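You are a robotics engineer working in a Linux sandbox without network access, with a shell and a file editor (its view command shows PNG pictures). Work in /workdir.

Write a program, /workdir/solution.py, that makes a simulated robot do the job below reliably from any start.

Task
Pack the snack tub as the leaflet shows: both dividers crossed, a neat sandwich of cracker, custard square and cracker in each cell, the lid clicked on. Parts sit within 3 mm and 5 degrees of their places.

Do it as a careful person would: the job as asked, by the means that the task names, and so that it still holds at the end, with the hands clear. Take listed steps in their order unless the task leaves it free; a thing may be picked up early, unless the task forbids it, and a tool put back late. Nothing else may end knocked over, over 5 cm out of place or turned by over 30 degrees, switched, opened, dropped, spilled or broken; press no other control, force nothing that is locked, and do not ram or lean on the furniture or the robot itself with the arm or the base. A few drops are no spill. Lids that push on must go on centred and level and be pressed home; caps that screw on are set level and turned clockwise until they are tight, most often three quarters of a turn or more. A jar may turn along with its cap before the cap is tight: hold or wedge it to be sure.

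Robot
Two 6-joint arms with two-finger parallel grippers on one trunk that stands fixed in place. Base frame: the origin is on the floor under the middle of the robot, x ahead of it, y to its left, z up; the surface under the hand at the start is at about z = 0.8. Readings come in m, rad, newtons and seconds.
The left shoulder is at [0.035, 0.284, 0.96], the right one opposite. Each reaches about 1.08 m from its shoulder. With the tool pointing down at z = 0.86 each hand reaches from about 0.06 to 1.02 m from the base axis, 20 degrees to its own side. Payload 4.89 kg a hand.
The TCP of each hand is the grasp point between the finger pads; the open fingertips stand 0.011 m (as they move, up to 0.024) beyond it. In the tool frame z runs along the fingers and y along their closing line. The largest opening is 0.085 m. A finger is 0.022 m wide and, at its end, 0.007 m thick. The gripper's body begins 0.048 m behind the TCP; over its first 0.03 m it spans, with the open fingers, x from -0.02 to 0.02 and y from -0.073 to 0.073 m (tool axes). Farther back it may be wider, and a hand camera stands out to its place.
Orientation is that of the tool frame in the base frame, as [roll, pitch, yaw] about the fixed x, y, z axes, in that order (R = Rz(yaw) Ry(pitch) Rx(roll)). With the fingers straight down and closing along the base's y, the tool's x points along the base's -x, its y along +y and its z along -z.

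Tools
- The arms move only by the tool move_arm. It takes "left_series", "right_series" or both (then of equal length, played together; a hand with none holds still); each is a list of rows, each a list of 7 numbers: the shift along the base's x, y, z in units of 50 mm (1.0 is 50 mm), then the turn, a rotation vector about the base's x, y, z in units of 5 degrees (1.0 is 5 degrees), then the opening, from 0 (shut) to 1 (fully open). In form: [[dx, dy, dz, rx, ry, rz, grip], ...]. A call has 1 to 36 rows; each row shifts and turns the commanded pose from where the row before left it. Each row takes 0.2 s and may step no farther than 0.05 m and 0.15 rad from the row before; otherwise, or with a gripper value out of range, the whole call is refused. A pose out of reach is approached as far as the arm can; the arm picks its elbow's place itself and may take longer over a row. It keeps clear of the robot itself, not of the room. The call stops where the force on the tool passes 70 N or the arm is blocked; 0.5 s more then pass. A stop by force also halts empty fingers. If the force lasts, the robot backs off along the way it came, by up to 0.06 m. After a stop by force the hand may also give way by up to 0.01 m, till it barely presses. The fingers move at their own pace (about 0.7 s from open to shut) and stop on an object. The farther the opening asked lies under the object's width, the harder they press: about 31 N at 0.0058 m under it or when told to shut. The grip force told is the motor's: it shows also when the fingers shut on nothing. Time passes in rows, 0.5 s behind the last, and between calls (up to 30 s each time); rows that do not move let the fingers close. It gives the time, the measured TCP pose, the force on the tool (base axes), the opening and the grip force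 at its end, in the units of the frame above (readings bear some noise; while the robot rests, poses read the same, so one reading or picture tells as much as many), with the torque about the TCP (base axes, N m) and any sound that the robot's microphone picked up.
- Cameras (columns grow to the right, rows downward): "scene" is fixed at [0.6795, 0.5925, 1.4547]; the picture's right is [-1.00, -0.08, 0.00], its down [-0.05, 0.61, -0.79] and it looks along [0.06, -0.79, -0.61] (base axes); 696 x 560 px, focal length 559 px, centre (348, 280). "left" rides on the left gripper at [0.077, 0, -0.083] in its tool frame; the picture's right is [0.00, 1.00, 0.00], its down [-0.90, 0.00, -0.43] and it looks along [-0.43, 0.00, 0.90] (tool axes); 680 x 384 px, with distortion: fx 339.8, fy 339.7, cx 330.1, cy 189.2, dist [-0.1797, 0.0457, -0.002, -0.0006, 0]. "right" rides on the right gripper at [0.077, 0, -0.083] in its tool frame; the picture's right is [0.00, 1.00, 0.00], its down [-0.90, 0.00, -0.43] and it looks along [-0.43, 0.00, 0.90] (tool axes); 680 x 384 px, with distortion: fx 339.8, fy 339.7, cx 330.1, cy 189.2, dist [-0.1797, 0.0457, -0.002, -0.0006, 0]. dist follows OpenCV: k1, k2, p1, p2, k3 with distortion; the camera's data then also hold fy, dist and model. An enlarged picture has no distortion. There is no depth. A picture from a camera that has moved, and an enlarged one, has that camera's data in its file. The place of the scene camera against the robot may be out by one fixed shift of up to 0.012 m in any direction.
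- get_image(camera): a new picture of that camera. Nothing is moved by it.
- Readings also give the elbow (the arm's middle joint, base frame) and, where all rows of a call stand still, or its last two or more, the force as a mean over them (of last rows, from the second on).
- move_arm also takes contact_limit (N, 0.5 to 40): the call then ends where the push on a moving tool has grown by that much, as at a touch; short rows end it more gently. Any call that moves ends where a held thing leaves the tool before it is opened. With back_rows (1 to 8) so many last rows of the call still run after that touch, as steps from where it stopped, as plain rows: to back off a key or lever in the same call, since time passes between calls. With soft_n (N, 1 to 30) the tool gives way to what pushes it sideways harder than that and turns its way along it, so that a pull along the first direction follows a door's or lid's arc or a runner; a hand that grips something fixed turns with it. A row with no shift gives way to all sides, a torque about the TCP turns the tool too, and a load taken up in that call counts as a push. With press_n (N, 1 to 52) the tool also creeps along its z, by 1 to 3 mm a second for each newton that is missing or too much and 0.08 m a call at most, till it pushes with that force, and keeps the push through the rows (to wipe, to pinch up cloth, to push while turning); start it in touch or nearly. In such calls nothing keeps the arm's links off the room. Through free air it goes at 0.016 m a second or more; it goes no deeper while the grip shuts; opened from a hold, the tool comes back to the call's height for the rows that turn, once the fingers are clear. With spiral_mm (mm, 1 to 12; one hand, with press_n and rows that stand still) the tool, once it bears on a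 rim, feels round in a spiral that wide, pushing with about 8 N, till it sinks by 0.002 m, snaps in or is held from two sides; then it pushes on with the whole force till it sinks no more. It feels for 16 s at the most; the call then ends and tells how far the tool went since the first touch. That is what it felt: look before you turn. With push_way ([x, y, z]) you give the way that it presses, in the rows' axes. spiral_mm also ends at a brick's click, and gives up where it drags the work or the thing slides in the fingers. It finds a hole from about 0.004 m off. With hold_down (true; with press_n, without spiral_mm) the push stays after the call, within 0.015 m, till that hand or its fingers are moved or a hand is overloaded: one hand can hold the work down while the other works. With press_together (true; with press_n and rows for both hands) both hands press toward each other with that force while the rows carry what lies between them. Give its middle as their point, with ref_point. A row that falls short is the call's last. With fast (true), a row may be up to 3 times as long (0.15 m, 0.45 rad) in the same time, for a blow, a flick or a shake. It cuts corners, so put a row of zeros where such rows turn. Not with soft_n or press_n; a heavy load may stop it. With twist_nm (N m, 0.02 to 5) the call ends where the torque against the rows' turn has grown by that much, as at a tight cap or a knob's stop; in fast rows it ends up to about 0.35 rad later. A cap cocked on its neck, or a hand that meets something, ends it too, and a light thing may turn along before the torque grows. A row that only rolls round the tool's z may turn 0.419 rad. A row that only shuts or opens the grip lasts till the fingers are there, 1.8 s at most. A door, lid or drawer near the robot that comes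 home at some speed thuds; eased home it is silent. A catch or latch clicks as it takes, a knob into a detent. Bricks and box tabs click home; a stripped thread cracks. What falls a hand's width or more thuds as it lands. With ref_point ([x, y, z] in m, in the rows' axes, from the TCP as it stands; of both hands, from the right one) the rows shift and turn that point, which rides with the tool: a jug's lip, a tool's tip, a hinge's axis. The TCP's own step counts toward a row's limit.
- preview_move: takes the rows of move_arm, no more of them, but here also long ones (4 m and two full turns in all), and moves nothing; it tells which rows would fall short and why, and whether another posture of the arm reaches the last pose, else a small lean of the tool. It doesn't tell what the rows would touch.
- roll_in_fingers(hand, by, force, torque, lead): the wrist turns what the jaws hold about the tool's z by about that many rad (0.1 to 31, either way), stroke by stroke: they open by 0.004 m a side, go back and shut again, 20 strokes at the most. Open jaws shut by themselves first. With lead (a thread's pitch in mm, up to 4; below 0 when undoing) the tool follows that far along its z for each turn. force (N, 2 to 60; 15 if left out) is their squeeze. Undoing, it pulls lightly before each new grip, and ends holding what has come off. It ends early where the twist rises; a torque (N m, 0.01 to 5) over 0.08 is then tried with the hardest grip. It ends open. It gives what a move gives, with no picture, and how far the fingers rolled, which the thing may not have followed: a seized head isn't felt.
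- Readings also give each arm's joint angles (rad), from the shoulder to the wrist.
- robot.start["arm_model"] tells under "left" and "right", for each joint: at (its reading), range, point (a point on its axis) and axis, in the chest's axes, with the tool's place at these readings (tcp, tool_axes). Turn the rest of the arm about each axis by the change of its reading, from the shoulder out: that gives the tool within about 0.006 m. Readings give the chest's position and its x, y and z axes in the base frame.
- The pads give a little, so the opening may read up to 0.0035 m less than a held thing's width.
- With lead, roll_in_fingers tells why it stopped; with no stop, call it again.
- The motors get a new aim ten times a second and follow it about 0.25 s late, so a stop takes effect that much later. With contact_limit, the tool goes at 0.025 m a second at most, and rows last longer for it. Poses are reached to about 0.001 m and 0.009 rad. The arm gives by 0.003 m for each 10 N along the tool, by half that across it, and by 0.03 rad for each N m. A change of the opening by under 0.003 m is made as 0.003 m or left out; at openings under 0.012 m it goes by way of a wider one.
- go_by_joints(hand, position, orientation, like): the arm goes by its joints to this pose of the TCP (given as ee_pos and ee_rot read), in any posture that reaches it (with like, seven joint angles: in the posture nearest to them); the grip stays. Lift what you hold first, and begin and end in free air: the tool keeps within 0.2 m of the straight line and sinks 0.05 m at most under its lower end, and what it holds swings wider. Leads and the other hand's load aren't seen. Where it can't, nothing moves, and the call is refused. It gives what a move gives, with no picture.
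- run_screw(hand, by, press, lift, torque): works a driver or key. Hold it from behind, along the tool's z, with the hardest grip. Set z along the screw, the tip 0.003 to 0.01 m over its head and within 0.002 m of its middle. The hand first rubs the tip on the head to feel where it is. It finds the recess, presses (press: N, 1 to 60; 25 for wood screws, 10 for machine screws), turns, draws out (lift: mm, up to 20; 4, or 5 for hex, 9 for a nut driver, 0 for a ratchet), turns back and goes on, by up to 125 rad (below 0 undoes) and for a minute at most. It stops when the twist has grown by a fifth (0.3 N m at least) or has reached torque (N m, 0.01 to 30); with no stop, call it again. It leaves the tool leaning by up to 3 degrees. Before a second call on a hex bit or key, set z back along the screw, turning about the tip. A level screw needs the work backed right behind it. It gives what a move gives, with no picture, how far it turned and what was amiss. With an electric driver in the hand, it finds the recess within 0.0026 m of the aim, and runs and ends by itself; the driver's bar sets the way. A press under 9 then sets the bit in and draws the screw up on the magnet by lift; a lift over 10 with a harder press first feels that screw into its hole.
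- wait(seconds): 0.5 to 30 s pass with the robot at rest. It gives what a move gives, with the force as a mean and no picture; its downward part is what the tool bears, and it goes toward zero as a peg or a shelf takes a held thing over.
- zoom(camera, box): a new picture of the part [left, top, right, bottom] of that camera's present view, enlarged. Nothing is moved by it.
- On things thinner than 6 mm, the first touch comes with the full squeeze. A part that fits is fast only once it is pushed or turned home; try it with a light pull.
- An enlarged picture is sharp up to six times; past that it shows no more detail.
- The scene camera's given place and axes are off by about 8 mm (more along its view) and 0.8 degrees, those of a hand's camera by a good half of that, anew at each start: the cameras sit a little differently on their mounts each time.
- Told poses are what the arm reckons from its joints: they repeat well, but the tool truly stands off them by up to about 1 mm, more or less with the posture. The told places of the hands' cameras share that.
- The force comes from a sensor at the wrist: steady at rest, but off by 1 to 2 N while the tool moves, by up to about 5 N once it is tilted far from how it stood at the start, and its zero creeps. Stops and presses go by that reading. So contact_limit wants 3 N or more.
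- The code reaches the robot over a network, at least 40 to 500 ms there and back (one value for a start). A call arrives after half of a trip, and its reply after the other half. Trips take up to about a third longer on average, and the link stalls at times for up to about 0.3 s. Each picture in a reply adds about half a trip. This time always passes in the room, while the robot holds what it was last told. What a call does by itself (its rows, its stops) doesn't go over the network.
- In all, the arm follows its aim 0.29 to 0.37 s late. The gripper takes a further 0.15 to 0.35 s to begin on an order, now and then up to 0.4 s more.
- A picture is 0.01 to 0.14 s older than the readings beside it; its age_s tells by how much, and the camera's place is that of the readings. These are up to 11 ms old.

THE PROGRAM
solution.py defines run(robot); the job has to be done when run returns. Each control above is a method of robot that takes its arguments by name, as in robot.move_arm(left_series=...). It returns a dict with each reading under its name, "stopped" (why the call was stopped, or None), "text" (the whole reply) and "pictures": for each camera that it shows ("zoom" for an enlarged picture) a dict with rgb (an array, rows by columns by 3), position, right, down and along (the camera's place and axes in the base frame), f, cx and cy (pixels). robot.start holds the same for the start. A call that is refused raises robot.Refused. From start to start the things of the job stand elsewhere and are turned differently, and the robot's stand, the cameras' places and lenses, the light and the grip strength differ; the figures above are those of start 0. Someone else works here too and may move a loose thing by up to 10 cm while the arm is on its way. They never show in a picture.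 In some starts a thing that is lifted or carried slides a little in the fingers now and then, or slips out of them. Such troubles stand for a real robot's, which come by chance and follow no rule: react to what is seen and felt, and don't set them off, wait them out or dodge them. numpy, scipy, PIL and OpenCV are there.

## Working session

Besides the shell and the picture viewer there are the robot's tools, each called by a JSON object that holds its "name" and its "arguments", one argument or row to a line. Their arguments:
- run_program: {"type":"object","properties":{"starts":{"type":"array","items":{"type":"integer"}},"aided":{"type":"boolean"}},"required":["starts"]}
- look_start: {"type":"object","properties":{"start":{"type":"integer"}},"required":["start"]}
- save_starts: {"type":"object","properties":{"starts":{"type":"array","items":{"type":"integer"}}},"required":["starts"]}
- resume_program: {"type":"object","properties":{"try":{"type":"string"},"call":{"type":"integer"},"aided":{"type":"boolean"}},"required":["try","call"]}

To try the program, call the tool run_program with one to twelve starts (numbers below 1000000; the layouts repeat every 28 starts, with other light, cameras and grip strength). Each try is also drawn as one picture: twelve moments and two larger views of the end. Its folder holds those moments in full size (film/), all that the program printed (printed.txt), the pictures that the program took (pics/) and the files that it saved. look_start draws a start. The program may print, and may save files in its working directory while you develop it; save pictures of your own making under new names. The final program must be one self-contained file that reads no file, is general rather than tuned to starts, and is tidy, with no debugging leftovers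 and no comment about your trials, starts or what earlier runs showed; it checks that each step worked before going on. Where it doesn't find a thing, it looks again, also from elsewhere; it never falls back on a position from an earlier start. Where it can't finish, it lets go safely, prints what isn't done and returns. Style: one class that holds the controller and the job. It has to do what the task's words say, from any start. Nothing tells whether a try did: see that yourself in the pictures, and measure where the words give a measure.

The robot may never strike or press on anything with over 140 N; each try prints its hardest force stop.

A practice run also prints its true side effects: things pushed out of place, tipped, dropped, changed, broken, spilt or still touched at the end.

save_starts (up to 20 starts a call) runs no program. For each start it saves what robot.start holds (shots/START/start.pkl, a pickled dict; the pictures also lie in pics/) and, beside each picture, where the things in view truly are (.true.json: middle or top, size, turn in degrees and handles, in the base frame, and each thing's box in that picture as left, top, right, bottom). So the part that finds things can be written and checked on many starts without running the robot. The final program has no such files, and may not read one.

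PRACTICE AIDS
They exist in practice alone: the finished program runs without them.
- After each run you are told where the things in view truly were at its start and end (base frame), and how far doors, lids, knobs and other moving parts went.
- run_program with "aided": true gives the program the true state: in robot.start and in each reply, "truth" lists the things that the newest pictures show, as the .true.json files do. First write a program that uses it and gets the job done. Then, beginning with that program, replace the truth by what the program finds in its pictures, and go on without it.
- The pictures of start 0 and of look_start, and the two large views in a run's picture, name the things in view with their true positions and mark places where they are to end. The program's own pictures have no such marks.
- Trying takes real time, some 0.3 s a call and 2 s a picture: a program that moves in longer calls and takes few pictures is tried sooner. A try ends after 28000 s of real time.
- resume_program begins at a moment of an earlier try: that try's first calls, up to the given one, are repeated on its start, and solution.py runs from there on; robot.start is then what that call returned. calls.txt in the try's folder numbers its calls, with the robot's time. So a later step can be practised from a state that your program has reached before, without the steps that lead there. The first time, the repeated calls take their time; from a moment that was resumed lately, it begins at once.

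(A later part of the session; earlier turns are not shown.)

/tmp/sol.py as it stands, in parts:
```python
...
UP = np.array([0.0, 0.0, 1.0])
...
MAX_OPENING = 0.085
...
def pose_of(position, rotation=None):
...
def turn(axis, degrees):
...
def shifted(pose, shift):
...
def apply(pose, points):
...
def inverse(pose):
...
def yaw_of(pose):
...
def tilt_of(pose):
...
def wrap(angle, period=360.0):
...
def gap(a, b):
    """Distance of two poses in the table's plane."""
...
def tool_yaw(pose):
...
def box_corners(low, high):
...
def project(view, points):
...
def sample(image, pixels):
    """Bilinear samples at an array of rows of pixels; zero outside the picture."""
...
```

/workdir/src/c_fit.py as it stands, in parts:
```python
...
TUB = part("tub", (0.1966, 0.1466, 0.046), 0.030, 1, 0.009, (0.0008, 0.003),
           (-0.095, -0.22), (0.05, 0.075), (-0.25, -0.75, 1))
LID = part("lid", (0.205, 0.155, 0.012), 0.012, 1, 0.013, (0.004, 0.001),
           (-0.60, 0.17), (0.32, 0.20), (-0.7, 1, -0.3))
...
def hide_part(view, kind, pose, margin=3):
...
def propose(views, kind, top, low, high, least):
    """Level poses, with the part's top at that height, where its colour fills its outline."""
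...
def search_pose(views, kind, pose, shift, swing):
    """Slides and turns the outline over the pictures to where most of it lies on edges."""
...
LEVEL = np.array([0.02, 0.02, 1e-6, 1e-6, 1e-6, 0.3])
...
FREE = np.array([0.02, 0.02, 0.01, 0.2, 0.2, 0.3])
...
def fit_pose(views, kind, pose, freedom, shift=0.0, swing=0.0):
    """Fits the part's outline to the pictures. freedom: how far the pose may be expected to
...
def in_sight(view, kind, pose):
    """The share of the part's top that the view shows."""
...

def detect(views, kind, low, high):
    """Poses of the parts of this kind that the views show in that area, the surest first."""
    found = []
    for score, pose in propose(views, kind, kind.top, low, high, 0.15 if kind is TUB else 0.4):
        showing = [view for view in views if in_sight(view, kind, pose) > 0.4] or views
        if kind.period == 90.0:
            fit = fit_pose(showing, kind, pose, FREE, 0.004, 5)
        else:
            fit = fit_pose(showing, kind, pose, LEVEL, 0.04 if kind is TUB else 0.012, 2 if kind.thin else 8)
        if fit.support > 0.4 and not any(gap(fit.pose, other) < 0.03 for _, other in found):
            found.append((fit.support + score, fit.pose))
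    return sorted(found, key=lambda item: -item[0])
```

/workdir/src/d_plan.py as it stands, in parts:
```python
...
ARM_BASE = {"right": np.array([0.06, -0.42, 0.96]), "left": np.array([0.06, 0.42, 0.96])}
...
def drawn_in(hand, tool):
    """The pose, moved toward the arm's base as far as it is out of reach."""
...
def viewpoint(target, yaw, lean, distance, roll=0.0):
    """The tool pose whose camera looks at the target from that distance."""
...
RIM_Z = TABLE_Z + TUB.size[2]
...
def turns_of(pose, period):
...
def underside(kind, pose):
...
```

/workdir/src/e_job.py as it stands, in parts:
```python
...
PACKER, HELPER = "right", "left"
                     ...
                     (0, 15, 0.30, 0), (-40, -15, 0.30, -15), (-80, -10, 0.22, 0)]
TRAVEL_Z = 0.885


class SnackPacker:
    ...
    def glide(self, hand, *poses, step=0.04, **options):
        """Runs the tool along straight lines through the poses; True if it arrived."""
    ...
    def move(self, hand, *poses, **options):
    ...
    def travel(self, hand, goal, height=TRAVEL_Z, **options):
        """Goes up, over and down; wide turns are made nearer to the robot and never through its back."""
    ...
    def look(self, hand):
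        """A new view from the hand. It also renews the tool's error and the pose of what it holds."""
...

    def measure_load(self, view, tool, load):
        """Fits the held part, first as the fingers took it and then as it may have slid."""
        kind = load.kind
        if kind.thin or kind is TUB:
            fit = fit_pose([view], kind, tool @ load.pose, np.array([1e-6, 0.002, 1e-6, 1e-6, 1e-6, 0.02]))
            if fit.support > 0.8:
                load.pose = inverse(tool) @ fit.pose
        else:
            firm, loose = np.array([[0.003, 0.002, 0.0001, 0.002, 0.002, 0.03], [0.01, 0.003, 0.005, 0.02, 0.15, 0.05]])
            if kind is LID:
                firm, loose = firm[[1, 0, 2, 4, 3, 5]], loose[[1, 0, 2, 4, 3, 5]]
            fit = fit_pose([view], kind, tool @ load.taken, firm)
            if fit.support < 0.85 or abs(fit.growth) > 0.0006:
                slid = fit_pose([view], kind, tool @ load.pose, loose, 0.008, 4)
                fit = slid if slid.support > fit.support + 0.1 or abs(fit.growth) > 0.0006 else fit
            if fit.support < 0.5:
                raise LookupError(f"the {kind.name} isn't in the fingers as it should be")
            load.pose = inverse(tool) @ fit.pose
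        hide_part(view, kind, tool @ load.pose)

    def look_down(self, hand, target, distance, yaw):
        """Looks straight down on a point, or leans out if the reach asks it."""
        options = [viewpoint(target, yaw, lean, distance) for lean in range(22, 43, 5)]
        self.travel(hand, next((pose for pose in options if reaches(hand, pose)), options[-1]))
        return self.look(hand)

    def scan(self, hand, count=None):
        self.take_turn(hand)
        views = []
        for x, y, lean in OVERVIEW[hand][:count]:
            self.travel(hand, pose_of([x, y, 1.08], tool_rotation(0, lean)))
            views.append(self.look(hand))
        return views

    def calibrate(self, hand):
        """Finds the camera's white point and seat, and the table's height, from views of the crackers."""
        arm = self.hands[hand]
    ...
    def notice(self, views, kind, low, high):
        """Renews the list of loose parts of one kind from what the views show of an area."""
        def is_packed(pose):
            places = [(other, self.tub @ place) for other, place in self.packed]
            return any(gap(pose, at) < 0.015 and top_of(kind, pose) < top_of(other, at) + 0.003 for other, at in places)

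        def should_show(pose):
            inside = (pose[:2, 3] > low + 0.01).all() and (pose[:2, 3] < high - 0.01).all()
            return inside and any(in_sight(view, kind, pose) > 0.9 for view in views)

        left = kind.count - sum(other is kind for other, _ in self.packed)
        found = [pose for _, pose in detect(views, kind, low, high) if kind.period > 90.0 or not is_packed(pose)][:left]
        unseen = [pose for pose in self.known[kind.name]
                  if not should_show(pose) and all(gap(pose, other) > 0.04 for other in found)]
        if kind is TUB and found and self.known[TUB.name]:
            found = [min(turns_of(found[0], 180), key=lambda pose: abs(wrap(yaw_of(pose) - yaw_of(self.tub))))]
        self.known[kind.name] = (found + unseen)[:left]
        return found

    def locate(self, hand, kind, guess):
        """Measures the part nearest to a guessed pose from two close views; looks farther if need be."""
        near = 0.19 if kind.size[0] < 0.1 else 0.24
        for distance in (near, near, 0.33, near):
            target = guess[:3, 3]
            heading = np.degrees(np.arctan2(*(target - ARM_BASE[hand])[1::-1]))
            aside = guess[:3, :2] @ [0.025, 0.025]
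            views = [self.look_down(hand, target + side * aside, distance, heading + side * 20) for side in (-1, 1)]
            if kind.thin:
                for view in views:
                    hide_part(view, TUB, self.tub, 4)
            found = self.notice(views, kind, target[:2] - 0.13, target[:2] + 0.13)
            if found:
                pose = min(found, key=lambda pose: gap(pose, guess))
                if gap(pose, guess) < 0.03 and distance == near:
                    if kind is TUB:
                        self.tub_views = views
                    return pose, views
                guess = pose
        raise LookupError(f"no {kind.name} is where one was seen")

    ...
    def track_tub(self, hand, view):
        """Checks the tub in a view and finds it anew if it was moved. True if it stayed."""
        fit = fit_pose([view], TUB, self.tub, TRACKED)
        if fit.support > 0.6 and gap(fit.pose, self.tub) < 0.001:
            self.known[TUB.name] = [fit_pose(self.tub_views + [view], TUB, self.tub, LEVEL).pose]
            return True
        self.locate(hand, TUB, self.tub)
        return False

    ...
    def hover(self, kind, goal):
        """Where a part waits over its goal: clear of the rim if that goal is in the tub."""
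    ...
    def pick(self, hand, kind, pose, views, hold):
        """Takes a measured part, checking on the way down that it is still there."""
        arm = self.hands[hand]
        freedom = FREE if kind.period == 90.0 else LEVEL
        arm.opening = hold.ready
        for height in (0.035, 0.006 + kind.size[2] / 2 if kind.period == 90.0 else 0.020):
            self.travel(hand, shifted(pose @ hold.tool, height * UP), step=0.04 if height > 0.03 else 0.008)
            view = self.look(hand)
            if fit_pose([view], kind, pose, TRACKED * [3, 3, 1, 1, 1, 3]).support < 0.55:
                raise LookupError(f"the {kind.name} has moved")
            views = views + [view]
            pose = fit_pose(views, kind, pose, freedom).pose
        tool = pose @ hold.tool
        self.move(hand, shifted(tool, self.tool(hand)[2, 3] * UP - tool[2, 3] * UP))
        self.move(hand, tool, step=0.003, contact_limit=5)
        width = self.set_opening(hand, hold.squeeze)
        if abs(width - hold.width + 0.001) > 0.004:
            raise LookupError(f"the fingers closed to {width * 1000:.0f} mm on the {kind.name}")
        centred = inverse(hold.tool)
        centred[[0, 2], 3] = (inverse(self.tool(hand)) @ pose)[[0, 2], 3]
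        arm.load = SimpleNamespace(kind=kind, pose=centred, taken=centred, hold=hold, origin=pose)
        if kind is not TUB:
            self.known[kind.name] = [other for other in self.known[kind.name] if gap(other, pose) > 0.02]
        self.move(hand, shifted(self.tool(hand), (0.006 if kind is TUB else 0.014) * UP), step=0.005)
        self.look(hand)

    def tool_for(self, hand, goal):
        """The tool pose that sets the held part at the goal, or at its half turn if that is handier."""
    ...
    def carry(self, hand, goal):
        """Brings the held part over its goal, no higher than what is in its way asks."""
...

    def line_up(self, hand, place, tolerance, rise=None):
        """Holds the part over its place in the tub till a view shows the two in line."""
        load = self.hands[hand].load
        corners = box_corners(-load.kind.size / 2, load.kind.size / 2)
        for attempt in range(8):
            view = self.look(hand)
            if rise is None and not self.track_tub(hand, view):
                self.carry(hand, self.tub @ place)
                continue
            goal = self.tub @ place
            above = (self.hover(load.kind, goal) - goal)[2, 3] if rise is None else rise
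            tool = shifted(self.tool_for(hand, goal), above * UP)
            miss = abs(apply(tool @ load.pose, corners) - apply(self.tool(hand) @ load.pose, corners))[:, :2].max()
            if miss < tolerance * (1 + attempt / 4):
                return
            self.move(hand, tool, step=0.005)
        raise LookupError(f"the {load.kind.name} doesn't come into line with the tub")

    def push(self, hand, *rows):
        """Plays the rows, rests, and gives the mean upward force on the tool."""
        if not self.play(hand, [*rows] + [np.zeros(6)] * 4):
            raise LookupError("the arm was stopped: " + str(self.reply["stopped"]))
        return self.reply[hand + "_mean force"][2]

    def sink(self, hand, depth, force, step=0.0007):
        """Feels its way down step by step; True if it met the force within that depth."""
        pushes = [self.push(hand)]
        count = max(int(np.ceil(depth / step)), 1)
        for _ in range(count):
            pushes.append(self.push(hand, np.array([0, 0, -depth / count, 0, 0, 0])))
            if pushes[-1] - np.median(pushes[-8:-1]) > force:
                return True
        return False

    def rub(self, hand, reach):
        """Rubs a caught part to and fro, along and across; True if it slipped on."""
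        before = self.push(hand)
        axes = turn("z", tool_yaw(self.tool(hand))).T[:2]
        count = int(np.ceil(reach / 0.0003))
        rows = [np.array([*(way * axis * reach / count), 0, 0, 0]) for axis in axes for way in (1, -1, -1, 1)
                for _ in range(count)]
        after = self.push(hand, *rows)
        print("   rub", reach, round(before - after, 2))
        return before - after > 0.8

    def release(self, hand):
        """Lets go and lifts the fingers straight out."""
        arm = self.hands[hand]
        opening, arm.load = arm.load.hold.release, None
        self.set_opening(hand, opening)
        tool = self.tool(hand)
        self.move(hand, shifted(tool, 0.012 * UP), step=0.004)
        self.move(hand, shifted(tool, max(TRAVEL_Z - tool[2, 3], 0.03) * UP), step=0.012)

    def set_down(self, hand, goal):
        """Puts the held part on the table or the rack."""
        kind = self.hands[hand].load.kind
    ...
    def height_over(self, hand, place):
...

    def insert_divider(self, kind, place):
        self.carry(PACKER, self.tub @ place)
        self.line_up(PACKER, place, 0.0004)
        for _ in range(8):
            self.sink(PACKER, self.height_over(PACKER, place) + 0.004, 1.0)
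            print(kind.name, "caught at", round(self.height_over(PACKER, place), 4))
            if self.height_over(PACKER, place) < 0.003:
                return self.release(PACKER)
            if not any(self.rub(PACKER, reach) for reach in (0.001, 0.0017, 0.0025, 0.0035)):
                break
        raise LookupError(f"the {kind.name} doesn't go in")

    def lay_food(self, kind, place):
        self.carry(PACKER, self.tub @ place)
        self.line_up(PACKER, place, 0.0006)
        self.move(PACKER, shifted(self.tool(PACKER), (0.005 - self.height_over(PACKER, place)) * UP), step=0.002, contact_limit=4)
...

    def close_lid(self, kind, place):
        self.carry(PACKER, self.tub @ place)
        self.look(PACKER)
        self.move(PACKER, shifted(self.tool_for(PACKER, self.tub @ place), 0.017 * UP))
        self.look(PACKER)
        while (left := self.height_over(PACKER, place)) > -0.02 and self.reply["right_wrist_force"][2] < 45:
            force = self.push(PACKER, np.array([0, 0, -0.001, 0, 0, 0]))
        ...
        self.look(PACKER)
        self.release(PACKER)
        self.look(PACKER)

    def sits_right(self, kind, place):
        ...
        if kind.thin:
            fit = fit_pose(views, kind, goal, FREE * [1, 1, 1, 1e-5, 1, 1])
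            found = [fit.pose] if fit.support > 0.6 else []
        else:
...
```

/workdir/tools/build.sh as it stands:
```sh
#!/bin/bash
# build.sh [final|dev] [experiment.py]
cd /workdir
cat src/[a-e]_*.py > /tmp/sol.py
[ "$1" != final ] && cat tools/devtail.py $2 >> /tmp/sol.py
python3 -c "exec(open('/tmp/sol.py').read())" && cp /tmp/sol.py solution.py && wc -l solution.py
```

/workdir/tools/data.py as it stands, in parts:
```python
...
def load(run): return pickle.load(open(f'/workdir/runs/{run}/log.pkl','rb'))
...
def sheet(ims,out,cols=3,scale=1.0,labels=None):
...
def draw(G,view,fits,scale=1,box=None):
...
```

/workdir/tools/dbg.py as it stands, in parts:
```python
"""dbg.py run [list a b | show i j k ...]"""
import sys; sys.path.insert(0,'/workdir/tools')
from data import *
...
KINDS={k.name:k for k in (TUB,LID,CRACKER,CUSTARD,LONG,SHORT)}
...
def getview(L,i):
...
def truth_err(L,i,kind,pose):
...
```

View /workdir/view/a.png

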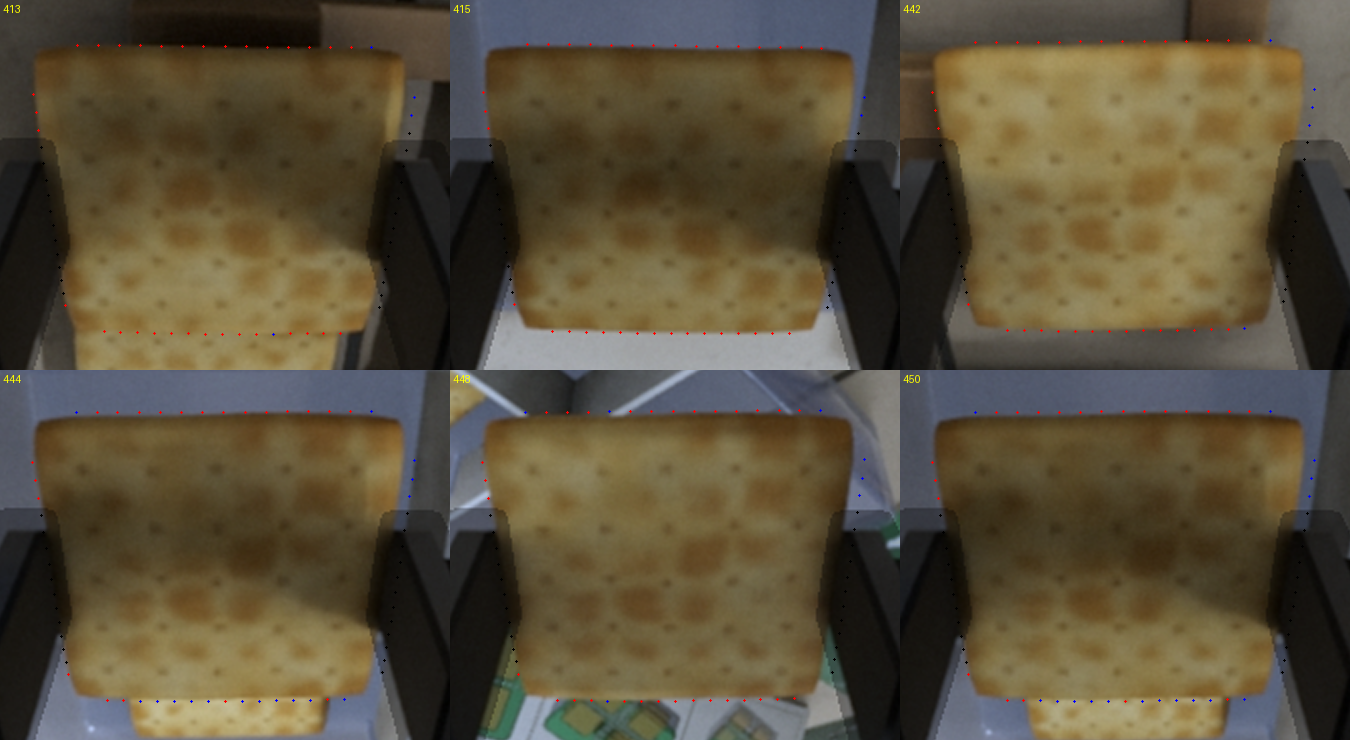

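```bash
cd /workdir && python3 - <<'E'
p='/workdir/src/c_fit.py'
s=open(p).read()
a=s.index("def detect(")
s=s[:a]+'''def detect(views, kind, low, high, last=None):
    """Poses of the parts of this kind that the views show in that area, the surest first.
    last: a pose where one was before."""
    proposals = propose(views, kind, kind.top, low, high, 0.15 if kind is TUB else 0.4)
    found = []
    for score, pose in [(0.5, last)] * (last is not None) + proposals:
        showing = [view for view in views if in_sight(view, kind, pose) > 0.4] or views
        if kind.period == 90.0:
            fit = fit_pose(showing, kind, pose, FREE, 0.004, 5)
        elif pose is last:
            fit = fit_pose(showing, kind, pose, LEVEL, 0.005, 2)
        else:
            fit = fit_pose(showing, kind, pose, LEVEL, 0.04 if kind is TUB else 0.012, 2 if kind.thin else 8)
        sure = fit.support > (0.7 if kind is TUB else 0.45) and fit.seen > 0.25
        if sure and not any(gap(fit.pose, other) < 0.03 for _, other in found):
            found.append((fit.support + score, fit.pose))
    return sorted(found, key=lambda item: -item[0])


def end_offset(view, kind, pose):
    """How far along its x a divider, seen end-on over the blue tub, lies from the pose."""
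    way = np.sign(apply(inverse(pose), view.pose[:3, 3])[0])
    offsets = np.arange(-0.020, 0.014, 0.0002)
    spots = [[[way * (kind.size[0] / 2 + offset), aside, -kind.size[2] / 2] for offset in offsets]
             for aside in (-0.007, 0.007, -0.001, 0.0, 0.001)]
    cue = sample(view.rgb, project(view, apply(pose, spots))) @ [0.5, 0.5, -0.8]
    contrast = cue[2:].max(0) - cue[:2].mean(0)
    body = np.median(contrast[:30])
    if body < 0.06 * view.light:
        return 0.0
    return way * offsets[np.cumsum(np.clip(contrast / body, 0, 1) - 0.5).argmax()]
'''
open(p,'w').write(s)
E
cd tools; cat > t_x.py <<'E'
from dbg import *
for run in ['008_start0','009_start0','010_start0','011_start1','012_start1','013_start1','014_start1']:
    L=load(run)
    for i,e in enumerate(L):
        if e['call']=='get_image' and e.get('state',{}).get('load') and 'divider' in e['state']['load'][0] and any(n['by']=='track_tub' for n in e['notes']):
            v=getview(L,i); n=e['notes'][0]; k=KINDS[n['kind']]
            d=end_offset(v,k,n['pose'])
            print(run,i,k.name[:5],'%.1f'%(d*1e3),truth_err(L,i,k.name,n['pose']),'->',truth_err(L,i,k.name,n['pose']@pose_of([d,0,0]))[:22], [round((end_offset(v,k,n['pose']@pose_of([x,0,0]))+x)*1e3,1) for x in (-0.006,0.006)])
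E
python3 t_x.py; cd ..; python3 tools/t_det.py
```

```text
008_start0 70 long  3.8 err [-0.2  2.9  0.4] y-1 t1/1 -> err [-0.2 -0.9  0.4] y [np.float64(3.8), np.float64(3.8)]
008_start0 72 long  3.8 err [ 0.3  3.4 -0.5] y-1 t0/0 -> err [ 0.4 -0.4 -0.5] y [np.float64(3.8), np.float64(3.8)]
008_start0 74 long  3.8 err [0.4 3.3 0.3] y-1 t0/0 -> err [ 0.4 -0.5  0.3] y [np.float64(3.8), np.float64(3.8)]
008_start0 76 long  3.8 err [ 0.   3.5 -0.2] y-1 t0/0 -> err [ 0.1 -0.3 -0.2] y [np.float64(3.8), np.float64(3.8)]
008_start0 78 long  3.8 err [0.  3.3 0. ] y-1 t0/0 -> err [ 0.1 -0.5  0. ] y [np.float64(3.8), np.float64(3.8)]
008_start0 80 long  3.8 err [ 0.   3.2 -0.1] y-1 t0/0 -> err [ 0.1 -0.6 -0.1] y [np.float64(3.8), np.float64(3.8)]
008_start0 82 long  3.8 err [-0.1  3.5 -0.2] y-1 t0/0 -> err [ 0.  -0.3 -0.3] y [np.float64(3.8), np.float64(3.8)]
008_start0 128 short -0.6 err [ 0.3 -0.4 -0.4] y0 t0/0 -> err [-0.3 -0.4 -0.4] y [np.float64(-0.6), np.float64(-0.6)]
008_start0 130 short -0.6 err [ 1.2  0.6 -0.6] y0 t0/0 -> err [ 0.6  0.6 -0.6] y [np.float64(-0.6), np.float64(-0.6)]
008_start0 132 short -0.6 err [ 1.2  0.8 -0.6] y0 t0/0 -> err [ 0.6  0.7 -0.6] y [np.float64(-0.6), np.float64(-0.6)]
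008_start0 134 short -0.6 err [ 1.1  1.1 -0.6] y1 t0/0 -> err [ 0.5  1.1 -0.6] y [np.float64(-0.4), np.float64(-0.6)]
008_start0 136 short -0.4 err [ 1.4  0.8 -0.4] y1 t0/0 -> err [ 1.   0.8 -0.4] y [np.float64(-0.4), np.float64(-0.4)]
008_start0 138 short -0.4 err [ 1.3  1.2 -0.5] y1 t0/1 -> err [ 0.9  1.2 -0.5] y [np.float64(-0.4), np.float64(-0.4)]
008_start0 140 short -0.6 err [ 0.6  1.4 -0.3] y1 t0/0 -> err [ 0.   1.4 -0.3] y [np.float64(-0.6), np.float64(-0.6)]
010_start0 70 long  -0.4 err [ 0.3 -0.9  0. ] y-0 t0/0 -> err [ 0.3 -0.5  0. ] y [np.float64(-0.4), np.float64(-0.4)]
010_start0 72 long  -0.4 err [ 0.4 -0.9 -0. ] y-0 t0/0 -> err [ 0.4 -0.5 -0. ] y [np.float64(-0.2), np.float64(-0.4)]
010_start0 74 long  -0.4 err [ 0.9 -0.9 -0.6] y-1 t0/0 -> err [ 0.9 -0.5 -0.6] y [np.float64(-0.4), np.float64(-0.4)]
010_start0 76 long  -0.4 err [ 0.3 -0.9 -0.3] y-0 t0/0 -> err [ 0.3 -0.5 -0.3] y [np.float64(-0.4), np.float64(-0.4)]
010_start0 150 short 0.0 err [ 0.  -0.5  3.3] y-0 t0/5 -> err [ 0.  -0.5  3.3] y [np.float64(0.2), np.float64(0.0)]
010_start0 152 short 0.0 err [ 0.4 -0.8  2.9] y-1 t0/5 -> err [ 0.4 -0.8  2.9] y [np.float64(0.0), np.float64(0.0)]
010_start0 154 short 0.0 err [-0.  -0.9  2.9] y-1 t0/5 -> err [-0.  -0.9  2.9] y [np.float64(0.2), np.float64(0.0)]
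011_start1 89 long  0.4 err [-0.4 -0.1  0.3] y0 t0/1 -> err [-0.4 -0.5  0.3] y [np.float64(0.4), np.float64(0.4)]
011_start1 91 long  0.4 err [-0.5  0.1 -0.1] y0 t0/0 -> err [-0.5 -0.3 -0.1] y [np.float64(0.4), np.float64(0.4)]
011_start1 93 long  0.4 err [-0.7  0.1 -0.1] y-0 t0/0 -> err [-0.7 -0.3 -0.1] y [np.float64(0.4), np.float64(0.4)]
011_start1 173 short 0.0 err [-0.2  0.3  0. ] y0 t0/0 -> err [-0.2  0.3  0. ] y [np.float64(0.0), np.float64(0.0)]
011_start1 175 short 0.0 err [-0.5  0.7 -0.5] y0 t0/0 -> err [-0.5  0.7 -0.5] y [np.float64(0.0), np.float64(0.0)]
012_start1 89 long  2.6 err [-0.3  2.7 -0.2] y-0 t0/0 -> err [-0.4  0.1 -0.2] y [np.float64(2.6), np.float64(2.6)]
012_start1 91 long  2.8 err [-0.8  2.6  0.5] y0 t0/0 -> err [-0.9 -0.2  0.5] y [np.float64(2.8), np.float64(2.8)]
013_start1 89 long  -0.2 err [-0.4 -0.5  0.1] y-0 t0/0 -> err [-0.4 -0.3  0.1] y [np.float64(-0.2), np.float64(-0.2)]
013_start1 91 long  -0.2 err [-1.1 -0.4  0.1] y0 t0/0 -> err [-1.1 -0.2  0.1] y [np.float64(-0.4), np.float64(-0.4)]
013_start1 93 long  -0.2 err [-0.9 -0.6  0.1] y-0 t0/0 -> err [-0.9 -0.4  0.1] y [np.float64(-0.4), np.float64(-0.4)]
013_start1 183 short 0.6 err [-1.4  0.8  0.1] y0 t0/0 -> err [-0.8  0.8  0.1] y [np.float64(0.8), np.float64(0.8)]
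013_start1 185 short 0.8 err [-1.3 -0.1  0.1] y-0 t0/0 -> err [-0.5 -0.1  0.1] y [np.float64(0.8), np.float64(0.8)]
013_start1 187 short 0.6 err [-1.4  0.3  0.4] y-0 t0/0 -> err [-0.8  0.3  0.4] y [np.float64(0.6), np.float64(0.6)]
014_start1 89 long  -0.4 err [-0.6 -0.4 -0.4] y0 t0/0 -> err [-0.6  0.  -0.3] y [np.float64(-0.4), np.float64(-0.6)]
014_start1 91 long  -0.4 err [-0.5 -0.2 -0.2] y0 t0/0 -> err [-0.4  0.2 -0.2] y [np.float64(-0.4), np.float64(-0.4)]
014_start1 181 short -10.4 err [10.3  0.2  0.5] y0 t0/0 -> err [-0.1  0.3  0.4] y [np.float64(-10.4), np.float64(-7.8)]
014_start1 183 short -10.0 err [10.4  0.9  0.5] y0 t0/0 -> err [0.4 1.  0.5] y0 t [np.float64(-10.0), np.float64(-7.8)]
014_start1 262 short 0.8 err [-1.2  0.1 -1.3] y0 t0/0 -> err [-0.4  0.1 -1.3] y [np.float64(0.8), np.float64(0.8)]
014_start1 268 short 0.6 err [-1.2  0.1  0.2] y0 t0/0 -> err [-0.6  0.1  0.2] y [np.float64(0.8), np.float64(0.8)]
014_start1 270 short 0.8 err [-0.9  0.2 -0.9] y0 t0/0 -> err [-0.1  0.2 -0.9] y [np.float64(0.8), np.float64(0.8)]
014_start1 276 short 0.8 err [-1.3  1.1 -0.4] y0 t0/0 -> err [-0.5  1.1 -0.4] y [np.float64(0.8), np.float64(0.8)]
014_start1 282 short 0.8 err [-1.1  0.5 -0.1] y0 t0/0 -> err [-0.3  0.5 -0.1] y [np.float64(0.8), np.float64(0.8)]
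0 tub 1 q1.60 1mm z0 0d  | lid 1 q1.72 1mm z0 0d  | crack 8 q1.35 2mm z3 1d  | custa 4 q1.63 1mm z2 1d  | long  1 q2.03 1mm z0 0d [(np.float64(1.3), 0.84, -0.4)] | short 1 q2.24 2mm z0 0d [(np.float64(1.46), 0.89, -0.43)] 12s
2 tub 1 q1.60 1mm z0 0d  | lid 1 q1.57 2mm z0 0d  | crack 8 q1.58 1mm z2 1d  | custa 4 q1.59 2mm z1 1d  | long  1 q2.01 1mm z0 0d [(np.float64(1.11), 0.89, -0.31)] | short 1 q2.06 1mm z0 0d [(np.float64(1.36), 0.96, -0.3)] 12s
10 tub 1 q1.48 1mm z0 0d  | lid 1 q1.51 2mm z0 0d  | crack 8 q1.45 1mm z2 1d  | custa 4 q1.57 1mm z2 1d  | long  1 q1.90 1mm z0 0d [(np.float64(1.01), 0.85, -0.43)] | short 1 q1.94 2mm z0 1d [(np.float64(1.21), 0.91, -0.43)] 13s
11 tub 1 q1.52 2mm z0 0d  | lid 1 q1.51 1mm z0 0d  | crack 8 q1.33 2mm z2 1d  | custa 4 q1.49 3mm z2 1d  | long  1 q2.21 4mm z0 1d [(np.float64(1.01), 0.82, -0.54)] | short 1 q1.82 3mm z0 1d [(np.float64(1.7), 0.85, -0.48)] 13s
13 tub 1 q1.58 3mm z0 1d  | lid 1 q1.80 2mm z0 0d  | crack 8 q1.48 1mm z4 1d  | custa 4 q1.64 1mm z6 1d  | long  1 q1.73 4mm z0 0d [(np.float64(1.21), 1.03, -0.13)] | short 1 q1.42 3mm z0 0d [(np.float64(1.41), 0.95, -0.48)] 13s
15 tub 1 q1.57 2mm z0 0d  | lid 1 q1.65 1mm z0 0d  | crack 8 q1.41 2mm z2 1d  | custa 4 q1.43 2mm z1 1d  | long  1 q2.11 2mm z0 0d [(np.float64(1.4), 0.92, -0.29)] | short 1 q2.11 2mm z0 0d [(np.float64(1.4), 0.96, -0.33)] 13s
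17 tub 1 q1.49 1mm z0 0d  | lid 1 q1.71 1mm z0 1d  | crack 8 q1.38 2mm z1 1d  | custa 4 q1.65 1mm z1 2d  | long  1 q2.18 1mm z0 1d [(np.float64(1.21), 0.92, -0.44)] | short 1 q2.24 1mm z0 1d [(np.float64(1.48), 0.97, -0.42)] 14s
19 tub 1 q1.50 1mm z0 0d  | lid 1 q1.76 1mm z0 0d  | crack 8 q1.48 1mm z2 1d  | custa 4 q1.60 1mm z2 0d  | long  1 q1.94 1mm z0 1d [(np.float64(1.06), 0.84, -0.48)] | short 1 q2.03 3mm z0 1d [(np.float64(1.34), 0.89, -0.45)] 13s
22 tub 1 q1.62 1mm z0 0d  | lid 1 q1.74 0mm z0 1d  | crack 8 q1.47 2mm z1 1d  | custa 4 q1.55 2mm z1 0d  | long  1 q2.11 4mm z0 0d [(np.float64(1.37), 0.91, -0.48)] | short 1 q2.26 3mm z0 0d [(np.float64(1.56), 0.96, -0.46)] 13s
25 tub 1 q1.42 1mm z0 0d  | lid 1 q1.75 0mm z0 0d  | crack 8 q1.37 2mm z3 1d  | custa 4 q1.63 2mm z1 0d  | long  1 q2.08 2mm z0 0d  | short 1 q1.82 0mm z0 0d [(np.float64(1.77), 0.99, -0.35)] 12s
```

```bash
cd /workdir && cat > tools/ed.py <<'E'
class F:
    def __init__(s,p): s.p='/workdir/src/'+p; s.s=open(s.p).read()
    def rep(s,a,b):
        assert s.s.count(a)==1,(s.s.count(a),a); s.s=s.s.replace(a,b); return s
    def swap(s,start,end,new):
        assert s.s.count(start)==1,(s.s.count(start),start)
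        a=s.s.index(start); b=s.s.index(end,a) if end else len(s.s); s.s=s.s[:a]+new+s.s[b:]; return s
    def save(s): open(s.p,'w').write(s.s)
E
python3 - <<'E'
import sys; sys.path.insert(0,'/workdir/tools')
from ed import F
f=F('e_job.py')
f.swap("    def measure_load(","    def scan(",'''    def measure_load(self, view, tool, load):
        """Fits the held part: first as the pads must have set it, then as it may have slid."""
        kind, pose = load.kind, tool @ load.pose
        if kind.thin or kind is TUB:
            fit = fit_pose([view], kind, pose, np.array([1e-6, 0.002, 1e-6, 1e-6, 1e-6, 0.02]))
            pose = fit.pose if fit.support > 0.8 else pose
        else:
            firm, loose = np.array([[0.003, 1e-6, 1e-6, 1e-6, 1e-6, 1e-6], [0.01, 1e-6, 0.004, 1e-6, 0.1, 1e-6]])
            if kind is LID:
                firm, loose = firm[[1, 0, 2, 4, 3, 5]] + [0.002, 0, 0, 0, 0, 0.02], loose[[1, 0, 2, 4, 3, 5]] + [0.002, 0, 0, 0, 0, 0.02]
            fit = fit_pose([view], kind, pose, firm)
            if fit.support < 0.5 or np.linalg.norm(fit.pose - pose, axis=0)[3] > 0.0014:
                fit = fit_pose([view], kind, search_pose([view], kind, pose, 0.008, 0), loose)
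                print("   slid?", kind.name, ((inverse(pose) @ fit.pose)[:3, 3] * 1e3).round(1), round(tilt_of(inverse(pose) @ fit.pose), 1), fit.support)
            if fit.support < 0.5:
                raise LookupError(f"the {kind.name} isn't in the fingers as it should be")
            pose = fit.pose
        load.pose = inverse(tool) @ pose
        hide_part(view, kind, pose)

    def look_round(self, hand, target, distance):
        """Two views of a point from opposite sides, as steep as the arm's reach allows."""
        heading = np.degrees(np.arctan2(*(target - ARM_BASE[hand])[1::-1]))
        if not self.hands[hand].load:
            self.hands[hand].opening = MAX_OPENING
        for swing, lean in VIEW_PAIRS:
            poses = [viewpoint(target, np.clip(heading + side * swing, -120, 120), lean, distance) for side in (-1, 1)]
            if all(gap(pose, drawn_in(hand, pose)) < 0.015 for pose in poses):
                break
        views = []
        for pose in sorted(poses, key=lambda pose: abs(tool_yaw(pose) - tool_yaw(self.tool(hand)))):
            self.travel(hand, pose)
            views.append(self.look(hand))
        return views

''')
f.rep('TRAVEL_Z = 0.885\n','VIEW_PAIRS = [(80, -15), (70, -8), (50, 0), (25, 0), (25, 10), (25, 20)]\nTRAVEL_Z = 0.885\n')
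f.rep('''            heading = np.degrees(np.arctan2(*(target - ARM_BASE[hand])[1::-1]))
            aside = guess[:3, :2] @ [0.025, 0.025]
            views = [self.look_down(hand, target + side * aside, distance, heading + side * 20) for side in (-1, 1)]
''','''            views = self.look_round(hand, target, distance)
''')
f.rep('''        found = [pose for _, pose in detect(views, kind, low, high) if kind.period > 90.0 or not is_packed(pose)][:left]
''','''        last = self.tub if kind is TUB and self.known[TUB.name] else None
        found = [pose for _, pose in detect(views, kind, low, high, last)]
        found = [pose for pose in found if kind.period > 90.0 or not is_packed(pose)][:left]
''')
f.rep('''        if kind is TUB and found and self.known[TUB.name]:
            found = [min(turns_of(found[0], 180), key=lambda pose: abs(wrap(yaw_of(pose) - yaw_of(self.tub))))]
''','''        if found and last is not None:
            found = [min(turns_of(found[0], 180), key=lambda pose: abs(wrap(yaw_of(pose) - yaw_of(last))))]
''')
f.rep("gap(fit.pose, self.tub) < 0.001:","gap(fit.pose, self.tub) < 0.0015:")
f.rep("pose=centred, taken=centred,","pose=centred,")
f.swap("    def line_up(","    def push(",'''    def line_up(self, hand, place, tolerance):
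        """Holds the part over its place in the tub till a view shows the two in line."""
        load = self.hands[hand].load
        corners = box_corners(-load.kind.size / 2, load.kind.size / 2)
        self.carry(hand, self.tub @ place)
        for attempt in range(8):
            view = self.look(hand)
            if not self.track_tub(hand, view):
                self.carry(hand, self.tub @ place)
                continue
            if load.kind.thin:
                load.pose = load.pose @ pose_of([end_offset(view, load.kind, self.tool(hand) @ load.pose), 0, 0])
            goal = self.tub @ place
            tool = shifted(self.tool_for(hand, goal), (self.hover(load.kind, goal) - goal)[:3, 3])
            miss = abs(apply(tool @ load.pose, corners) - apply(self.tool(hand) @ load.pose, corners))[:, :2].max()
            if miss < tolerance * (1 + attempt / 4):
                return
            self.move(hand, tool, step=0.005)
        raise LookupError(f"the {load.kind.name} doesn't come into line with the tub")

''')
f.swap("    def rub(","    def release(",'''    def rub(self, hand, reach):
        """Rubs a caught part to and fro, along and across, so that it may slip on."""
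        axes = turn("z", tool_yaw(self.tool(hand))).T[:2]
        count = int(np.ceil(reach / 0.0003))
        self.push(hand, *[np.array([*(way * axis * reach / count), 0, 0, 0])
                          for axis in axes for way in (1, -1, -1, 1) for _ in range(count)])

    def work_in(self, hand, place, seated):
        """Lowers the held part to its place, rubbing it free where it catches; True if it got that low."""
        reach, last = 0.0, np.inf
        while reach < 0.003:
            self.sink(hand, self.height_over(hand, place) + 0.004, 1.0)
            height = self.height_over(hand, place)
            print("  caught at", round(height, 4))
            if height < seated:
                return True
            reach = 0.001 if last - height > 0.002 else reach + 0.0007
            last = height
            self.rub(hand, reach)
        return False

''')
f.rep("def sink(self, hand, depth, force, step=0.0007)","def sink(self, hand, depth, force, step=0.0006)")
f.swap("    def insert_divider(","    def close_lid(",'''    def insert_divider(self, kind, place):
        self.line_up(PACKER, place, 0.0004)
        if not self.work_in(PACKER, place, 0.004):
            raise LookupError(f"the {kind.name} doesn't go in")
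        self.release(PACKER)

    def lay_food(self, kind, place):
        """Lowers the part to its place, but no deeper than the fingers' links clear the rim."""
        self.line_up(PACKER, place, 0.0006)
        end = max(RIM_Z - FINGER_DEPTH - underside(kind, self.tub @ place), 0.0)
        self.move(PACKER, shifted(self.tool(PACKER), (0.006 - self.height_over(PACKER, place)) * UP), step=0.002, contact_limit=4)
        print("   touch", self.sink(PACKER, 0.006 - end, 1.2), round(self.height_over(PACKER, place), 4))
        self.release(PACKER)

''')
f.rep('''        self.move(hand, tool, step=0.003, contact_limit=5)
''','''        if not self.glide(hand, tool, step=0.003, contact_limit=5) and self.tool(hand)[2, 3] - tool[2, 3] > 0.003:
            raise LookupError(f"the fingers met something on their way to the {kind.name}")
''')
f.rep("FREE * [1, 1, 1, 1e-5, 1, 1])","np.array([1e-6, 0.005, 0.003, 1e-6, 0.03, 0.05]))")
f.save()
f=F('d_plan.py'); f.rep("LEANS = ","FINGER_DEPTH = 0.0392\nLEANS = ").save()
E
tools/build.sh dev
```

```text
1308 solution.py
```

{"name": "run_program", "arguments": {
  "starts": [1],
  "aided": true
}}

```text
start 1: the program ran to its end; ended at 1320 s after 667 calls; force stops 0; side effects: cs custard3 is still touched; picture: runs/015_start1/film.png
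truly, at the start (base frame, m): snack tub middle [0.826, -0.005, 0.823], turned -91.0 degrees; long divider middle [0.862, -0.26, 0.823], turned -76.0 degrees; short divider middle [0.808, -0.273, 0.823], turned -76.0 degrees; plain cracker middle [0.601, 0.276, 0.817], turned -91.0 degrees; plain cracker middle [0.671, 0.273, 0.817], turned -91.0 degrees; custard square middle [0.665, -0.358, 0.805], turned -91.0 degrees; plain cracker middle [0.597, 0.186, 0.817], turned -93.0 degrees; plain cracker middle [0.667, 0.183, 0.817], turned -95.0 degrees; custard square middle [0.704, -0.236, 0.813], turned -90.0 degrees; plain cracker middle [0.594, 0.096, 0.817], turned -93.0 degrees; plain cracker middle [0.664, 0.093, 0.817], turned -95.0 degrees; custard square middle [0.573, -0.104, 0.813], turned -38.0 degrees; plain cracker middle [0.59, 0.006, 0.817], turned -90.0 degrees; plain cracker middle [0.66, 0.003, 0.817], turned -92.0 degrees; custard square middle [0.625, -0.218, 0.813], turned -79.0 degrees; snack tub lid middle [0.801, 0.238, 0.814], turned -94.0 degrees
truly, at the end (base frame, m): snack tub middle [0.802, -0.021, 0.823], turned -92.0 degrees; long divider middle [0.802, -0.022, 0.819], turned -92.0 degrees; short divider middle [0.802, -0.022, 0.819], turned -2.0 degrees; plain cracker middle [0.601, 0.276, 0.817], turned -91.0 degrees; plain cracker middle [0.671, 0.273, 0.817], turned -91.0 degrees; custard square middle [0.665, -0.358, 0.805], turned -91.0 degrees; plain cracker middle [0.597, 0.186, 0.817], turned -93.0 degrees; plain cracker middle [0.667, 0.183, 0.817], turned -95.0 degrees; custard square middle [0.704, -0.236, 0.813], turned -90.0 degrees; plain cracker middle [0.839, 0.026, 0.807], turned -91.0 degrees; plain cracker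 middle [0.766, 0.028, 0.807], turned -92.0 degrees; custard square middle [0.765, -0.069, 0.856], turned -2.0 degrees; plain cracker middle [0.836, -0.071, 0.807], turned -92.0 degrees; plain cracker middle [0.764, -0.069, 0.807], turned -92.0 degrees; custard square middle [0.837, -0.07, 0.815], turned -91.0 degrees; snack tub lid middle [0.801, 0.238, 0.814], turned -94.0 degrees
  caught at 0.0002
long divider [0. 0.] off [0.  0.7 0.1] 0.0 0.3 tub moved [-0.3  0.1]
  caught at 0.0156
  caught at 0.015
  caught at 0.0008
short divider [0. 0.] off [ 0.  -0.2  0.2] -0.0 0.1 tub moved [-1.   0.4]
   touch False 0.0032
cracker [-0.0485 -0.036 ] off [ 0.6 -0.1 -1.4] 0.6 3.0 tub moved [-1.  -0.3]
   touch False 0.0032
cracker [-0.0485  0.036 ] off [ 0.5  0.7 -1.9] -0.0 1.4 tub moved [-0.1  0.1]
   touch False 0.0032
cracker [ 0.0485 -0.036 ] off [ 0.5 -0.1 -2.2] 0.8 2.5 tub moved [ 1.3 -0.1]
   touch False 0.0032
cracker [0.0485 0.036 ] off [ 1.5 -0.  -0.7] -0.1 3.0 tub moved [ 0.1 -0.1]
   touch False 0.0
custard square [-0.0485 -0.036 ] off [-0.4 -0.5 -1.8] 0.2 1.9 tub moved [0.1 0.1]
   slid? custard square [-8.5  2.   4. ] 7.6 0.5428571428571428
   slid? custard square [-7.7 -3.3  4.1] 14.7 0.41025641025641024
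Looking again: the custard square isn't in the fingers as it should be.
   slid? custard square [ 6.6 -4.  -2.2] 9.8 0.9354838709677419
   slid? custard square [ 0.5  0.7 -0.6] 1.1 0.4666666666666667
Looking again: the custard square isn't in the fingers as it should be.
   slid? custard square [ 0.4 -0.7 -0.2] 0.0 0.4
Looking again: the custard square isn't in the fingers as it should be.
   slid? custard square [-0.7  2.   1.2] 1.8 0.41935483870967744
Looking again: the custard square isn't in the fingers as it should be.
   slid? custard square [-2.8  1.3 -0. ] 0.2 0.967741935483871
   slid? custard square [-0.9  0.7  1.6] 1.5 0.45161290322580644
Looking again: the custard square isn't in the fingers as it should be.
   slid? custard square [-0.7  2.   1.3] 2.7 0.41935483870967744
Looking again: the custard square isn't in the fingers as it should be.
  File "solution.py", line 1304, in run
  File "solution.py", line 1264, in run
  File "solution.py", line 1258, in run
  File "solution.py", line 1250, in pack
RuntimeError: the custard square could not be put in its place
```

```bash
cd /workdir && cat > tools/t_x.py <<'E'
from dbg import *
L=load('015_start1')
ims=[];lab=[]
for i,e in enumerate(L):
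    if e['call']=='get_image' and e.get('state',{}).get('load') and 'custard' in e['state']['load'][0] and len(ims)<9:
        v=getview(L,i); n=L[i]['notes'][0]
        ims.append(draw(G,v,[(KINDS[n['kind']],n['pose'])],2,(215,160,440,345))); lab.append(i)
        print(i,e['stack'][-3],'sup %.2f g %.1f'%(n['support'],n['growth']*1e3),truth_err(L,i,n['kind'],n['prior']),'->',truth_err(L,i,n['kind'],n['pose']), 'w %.1f F %.1f'%(L[i-1]['reply']['right_gripper_width']*1e3,L[i-1]['reply']['right_gripper_force']))
sheet(ims,'a.png',3,1,lab)
E
cd tools && python3 t_x.py
```

```text
415 pick sup 0.97 g -0.2 err [-0.8 -0.3 -0.3] y0 t0/0 -> err [-0.5 -0.3 -0.3] y0 t0/0 w 55.5 F 2.8
417 line_up sup 0.83 g -0.2 err [-0.6 -0.  -0.4] y-0 t0/0 -> err [-0.7 -0.  -0.4] y-0 t0/0 w 55.5 F 2.9
419 line_up sup 0.87 g -0.2 err [-1.1  0.1  0.3] y-0 t0/0 -> err [-1.1  0.1  0.3] y-0 t0/0 w 55.5 F 3.3
452 pick sup 0.97 g -0.3 err [-0.1  0.4  0.4] y0 t0/0 -> err [-0.5  0.7  0.4] y0 t0/0 w 55.5 F 2.8
454 line_up sup 0.47 g -0.2 err [-1.1 -0.1  0.7] y1 t0/0 -> err [-1.  -0.1  0.7] y1 t0/0 w 55.5 F 3.1
456 line_up sup 0.21 g 0.1 err [-8.9  2.9  5.6] y1 t0/8 -> err [-8.8  2.9  5.6] y1 t0/8 w 55.5 F 3.3
459 set_down sup 0.47 g -0.0 err [-5.7  7.   5.8] y-0 t0/6 -> err [-5.1  6.6  5.8] y-0 t0/6 w 55.5 F 3.4
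496 pick sup 0.97 g 0.0 err [-0.3  0.2 -0.9] y0 t1/0 -> err [-0.1  0.1 -0.9] y0 t1/0 w 55.5 F 3.4
498 line_up sup 0.40 g 0.0 err [ 0.2  0.  -0.8] y1 t0/0 -> err [ 0.4  0.  -0.8] y1 t0/0 w 55.5 F 3.1
```

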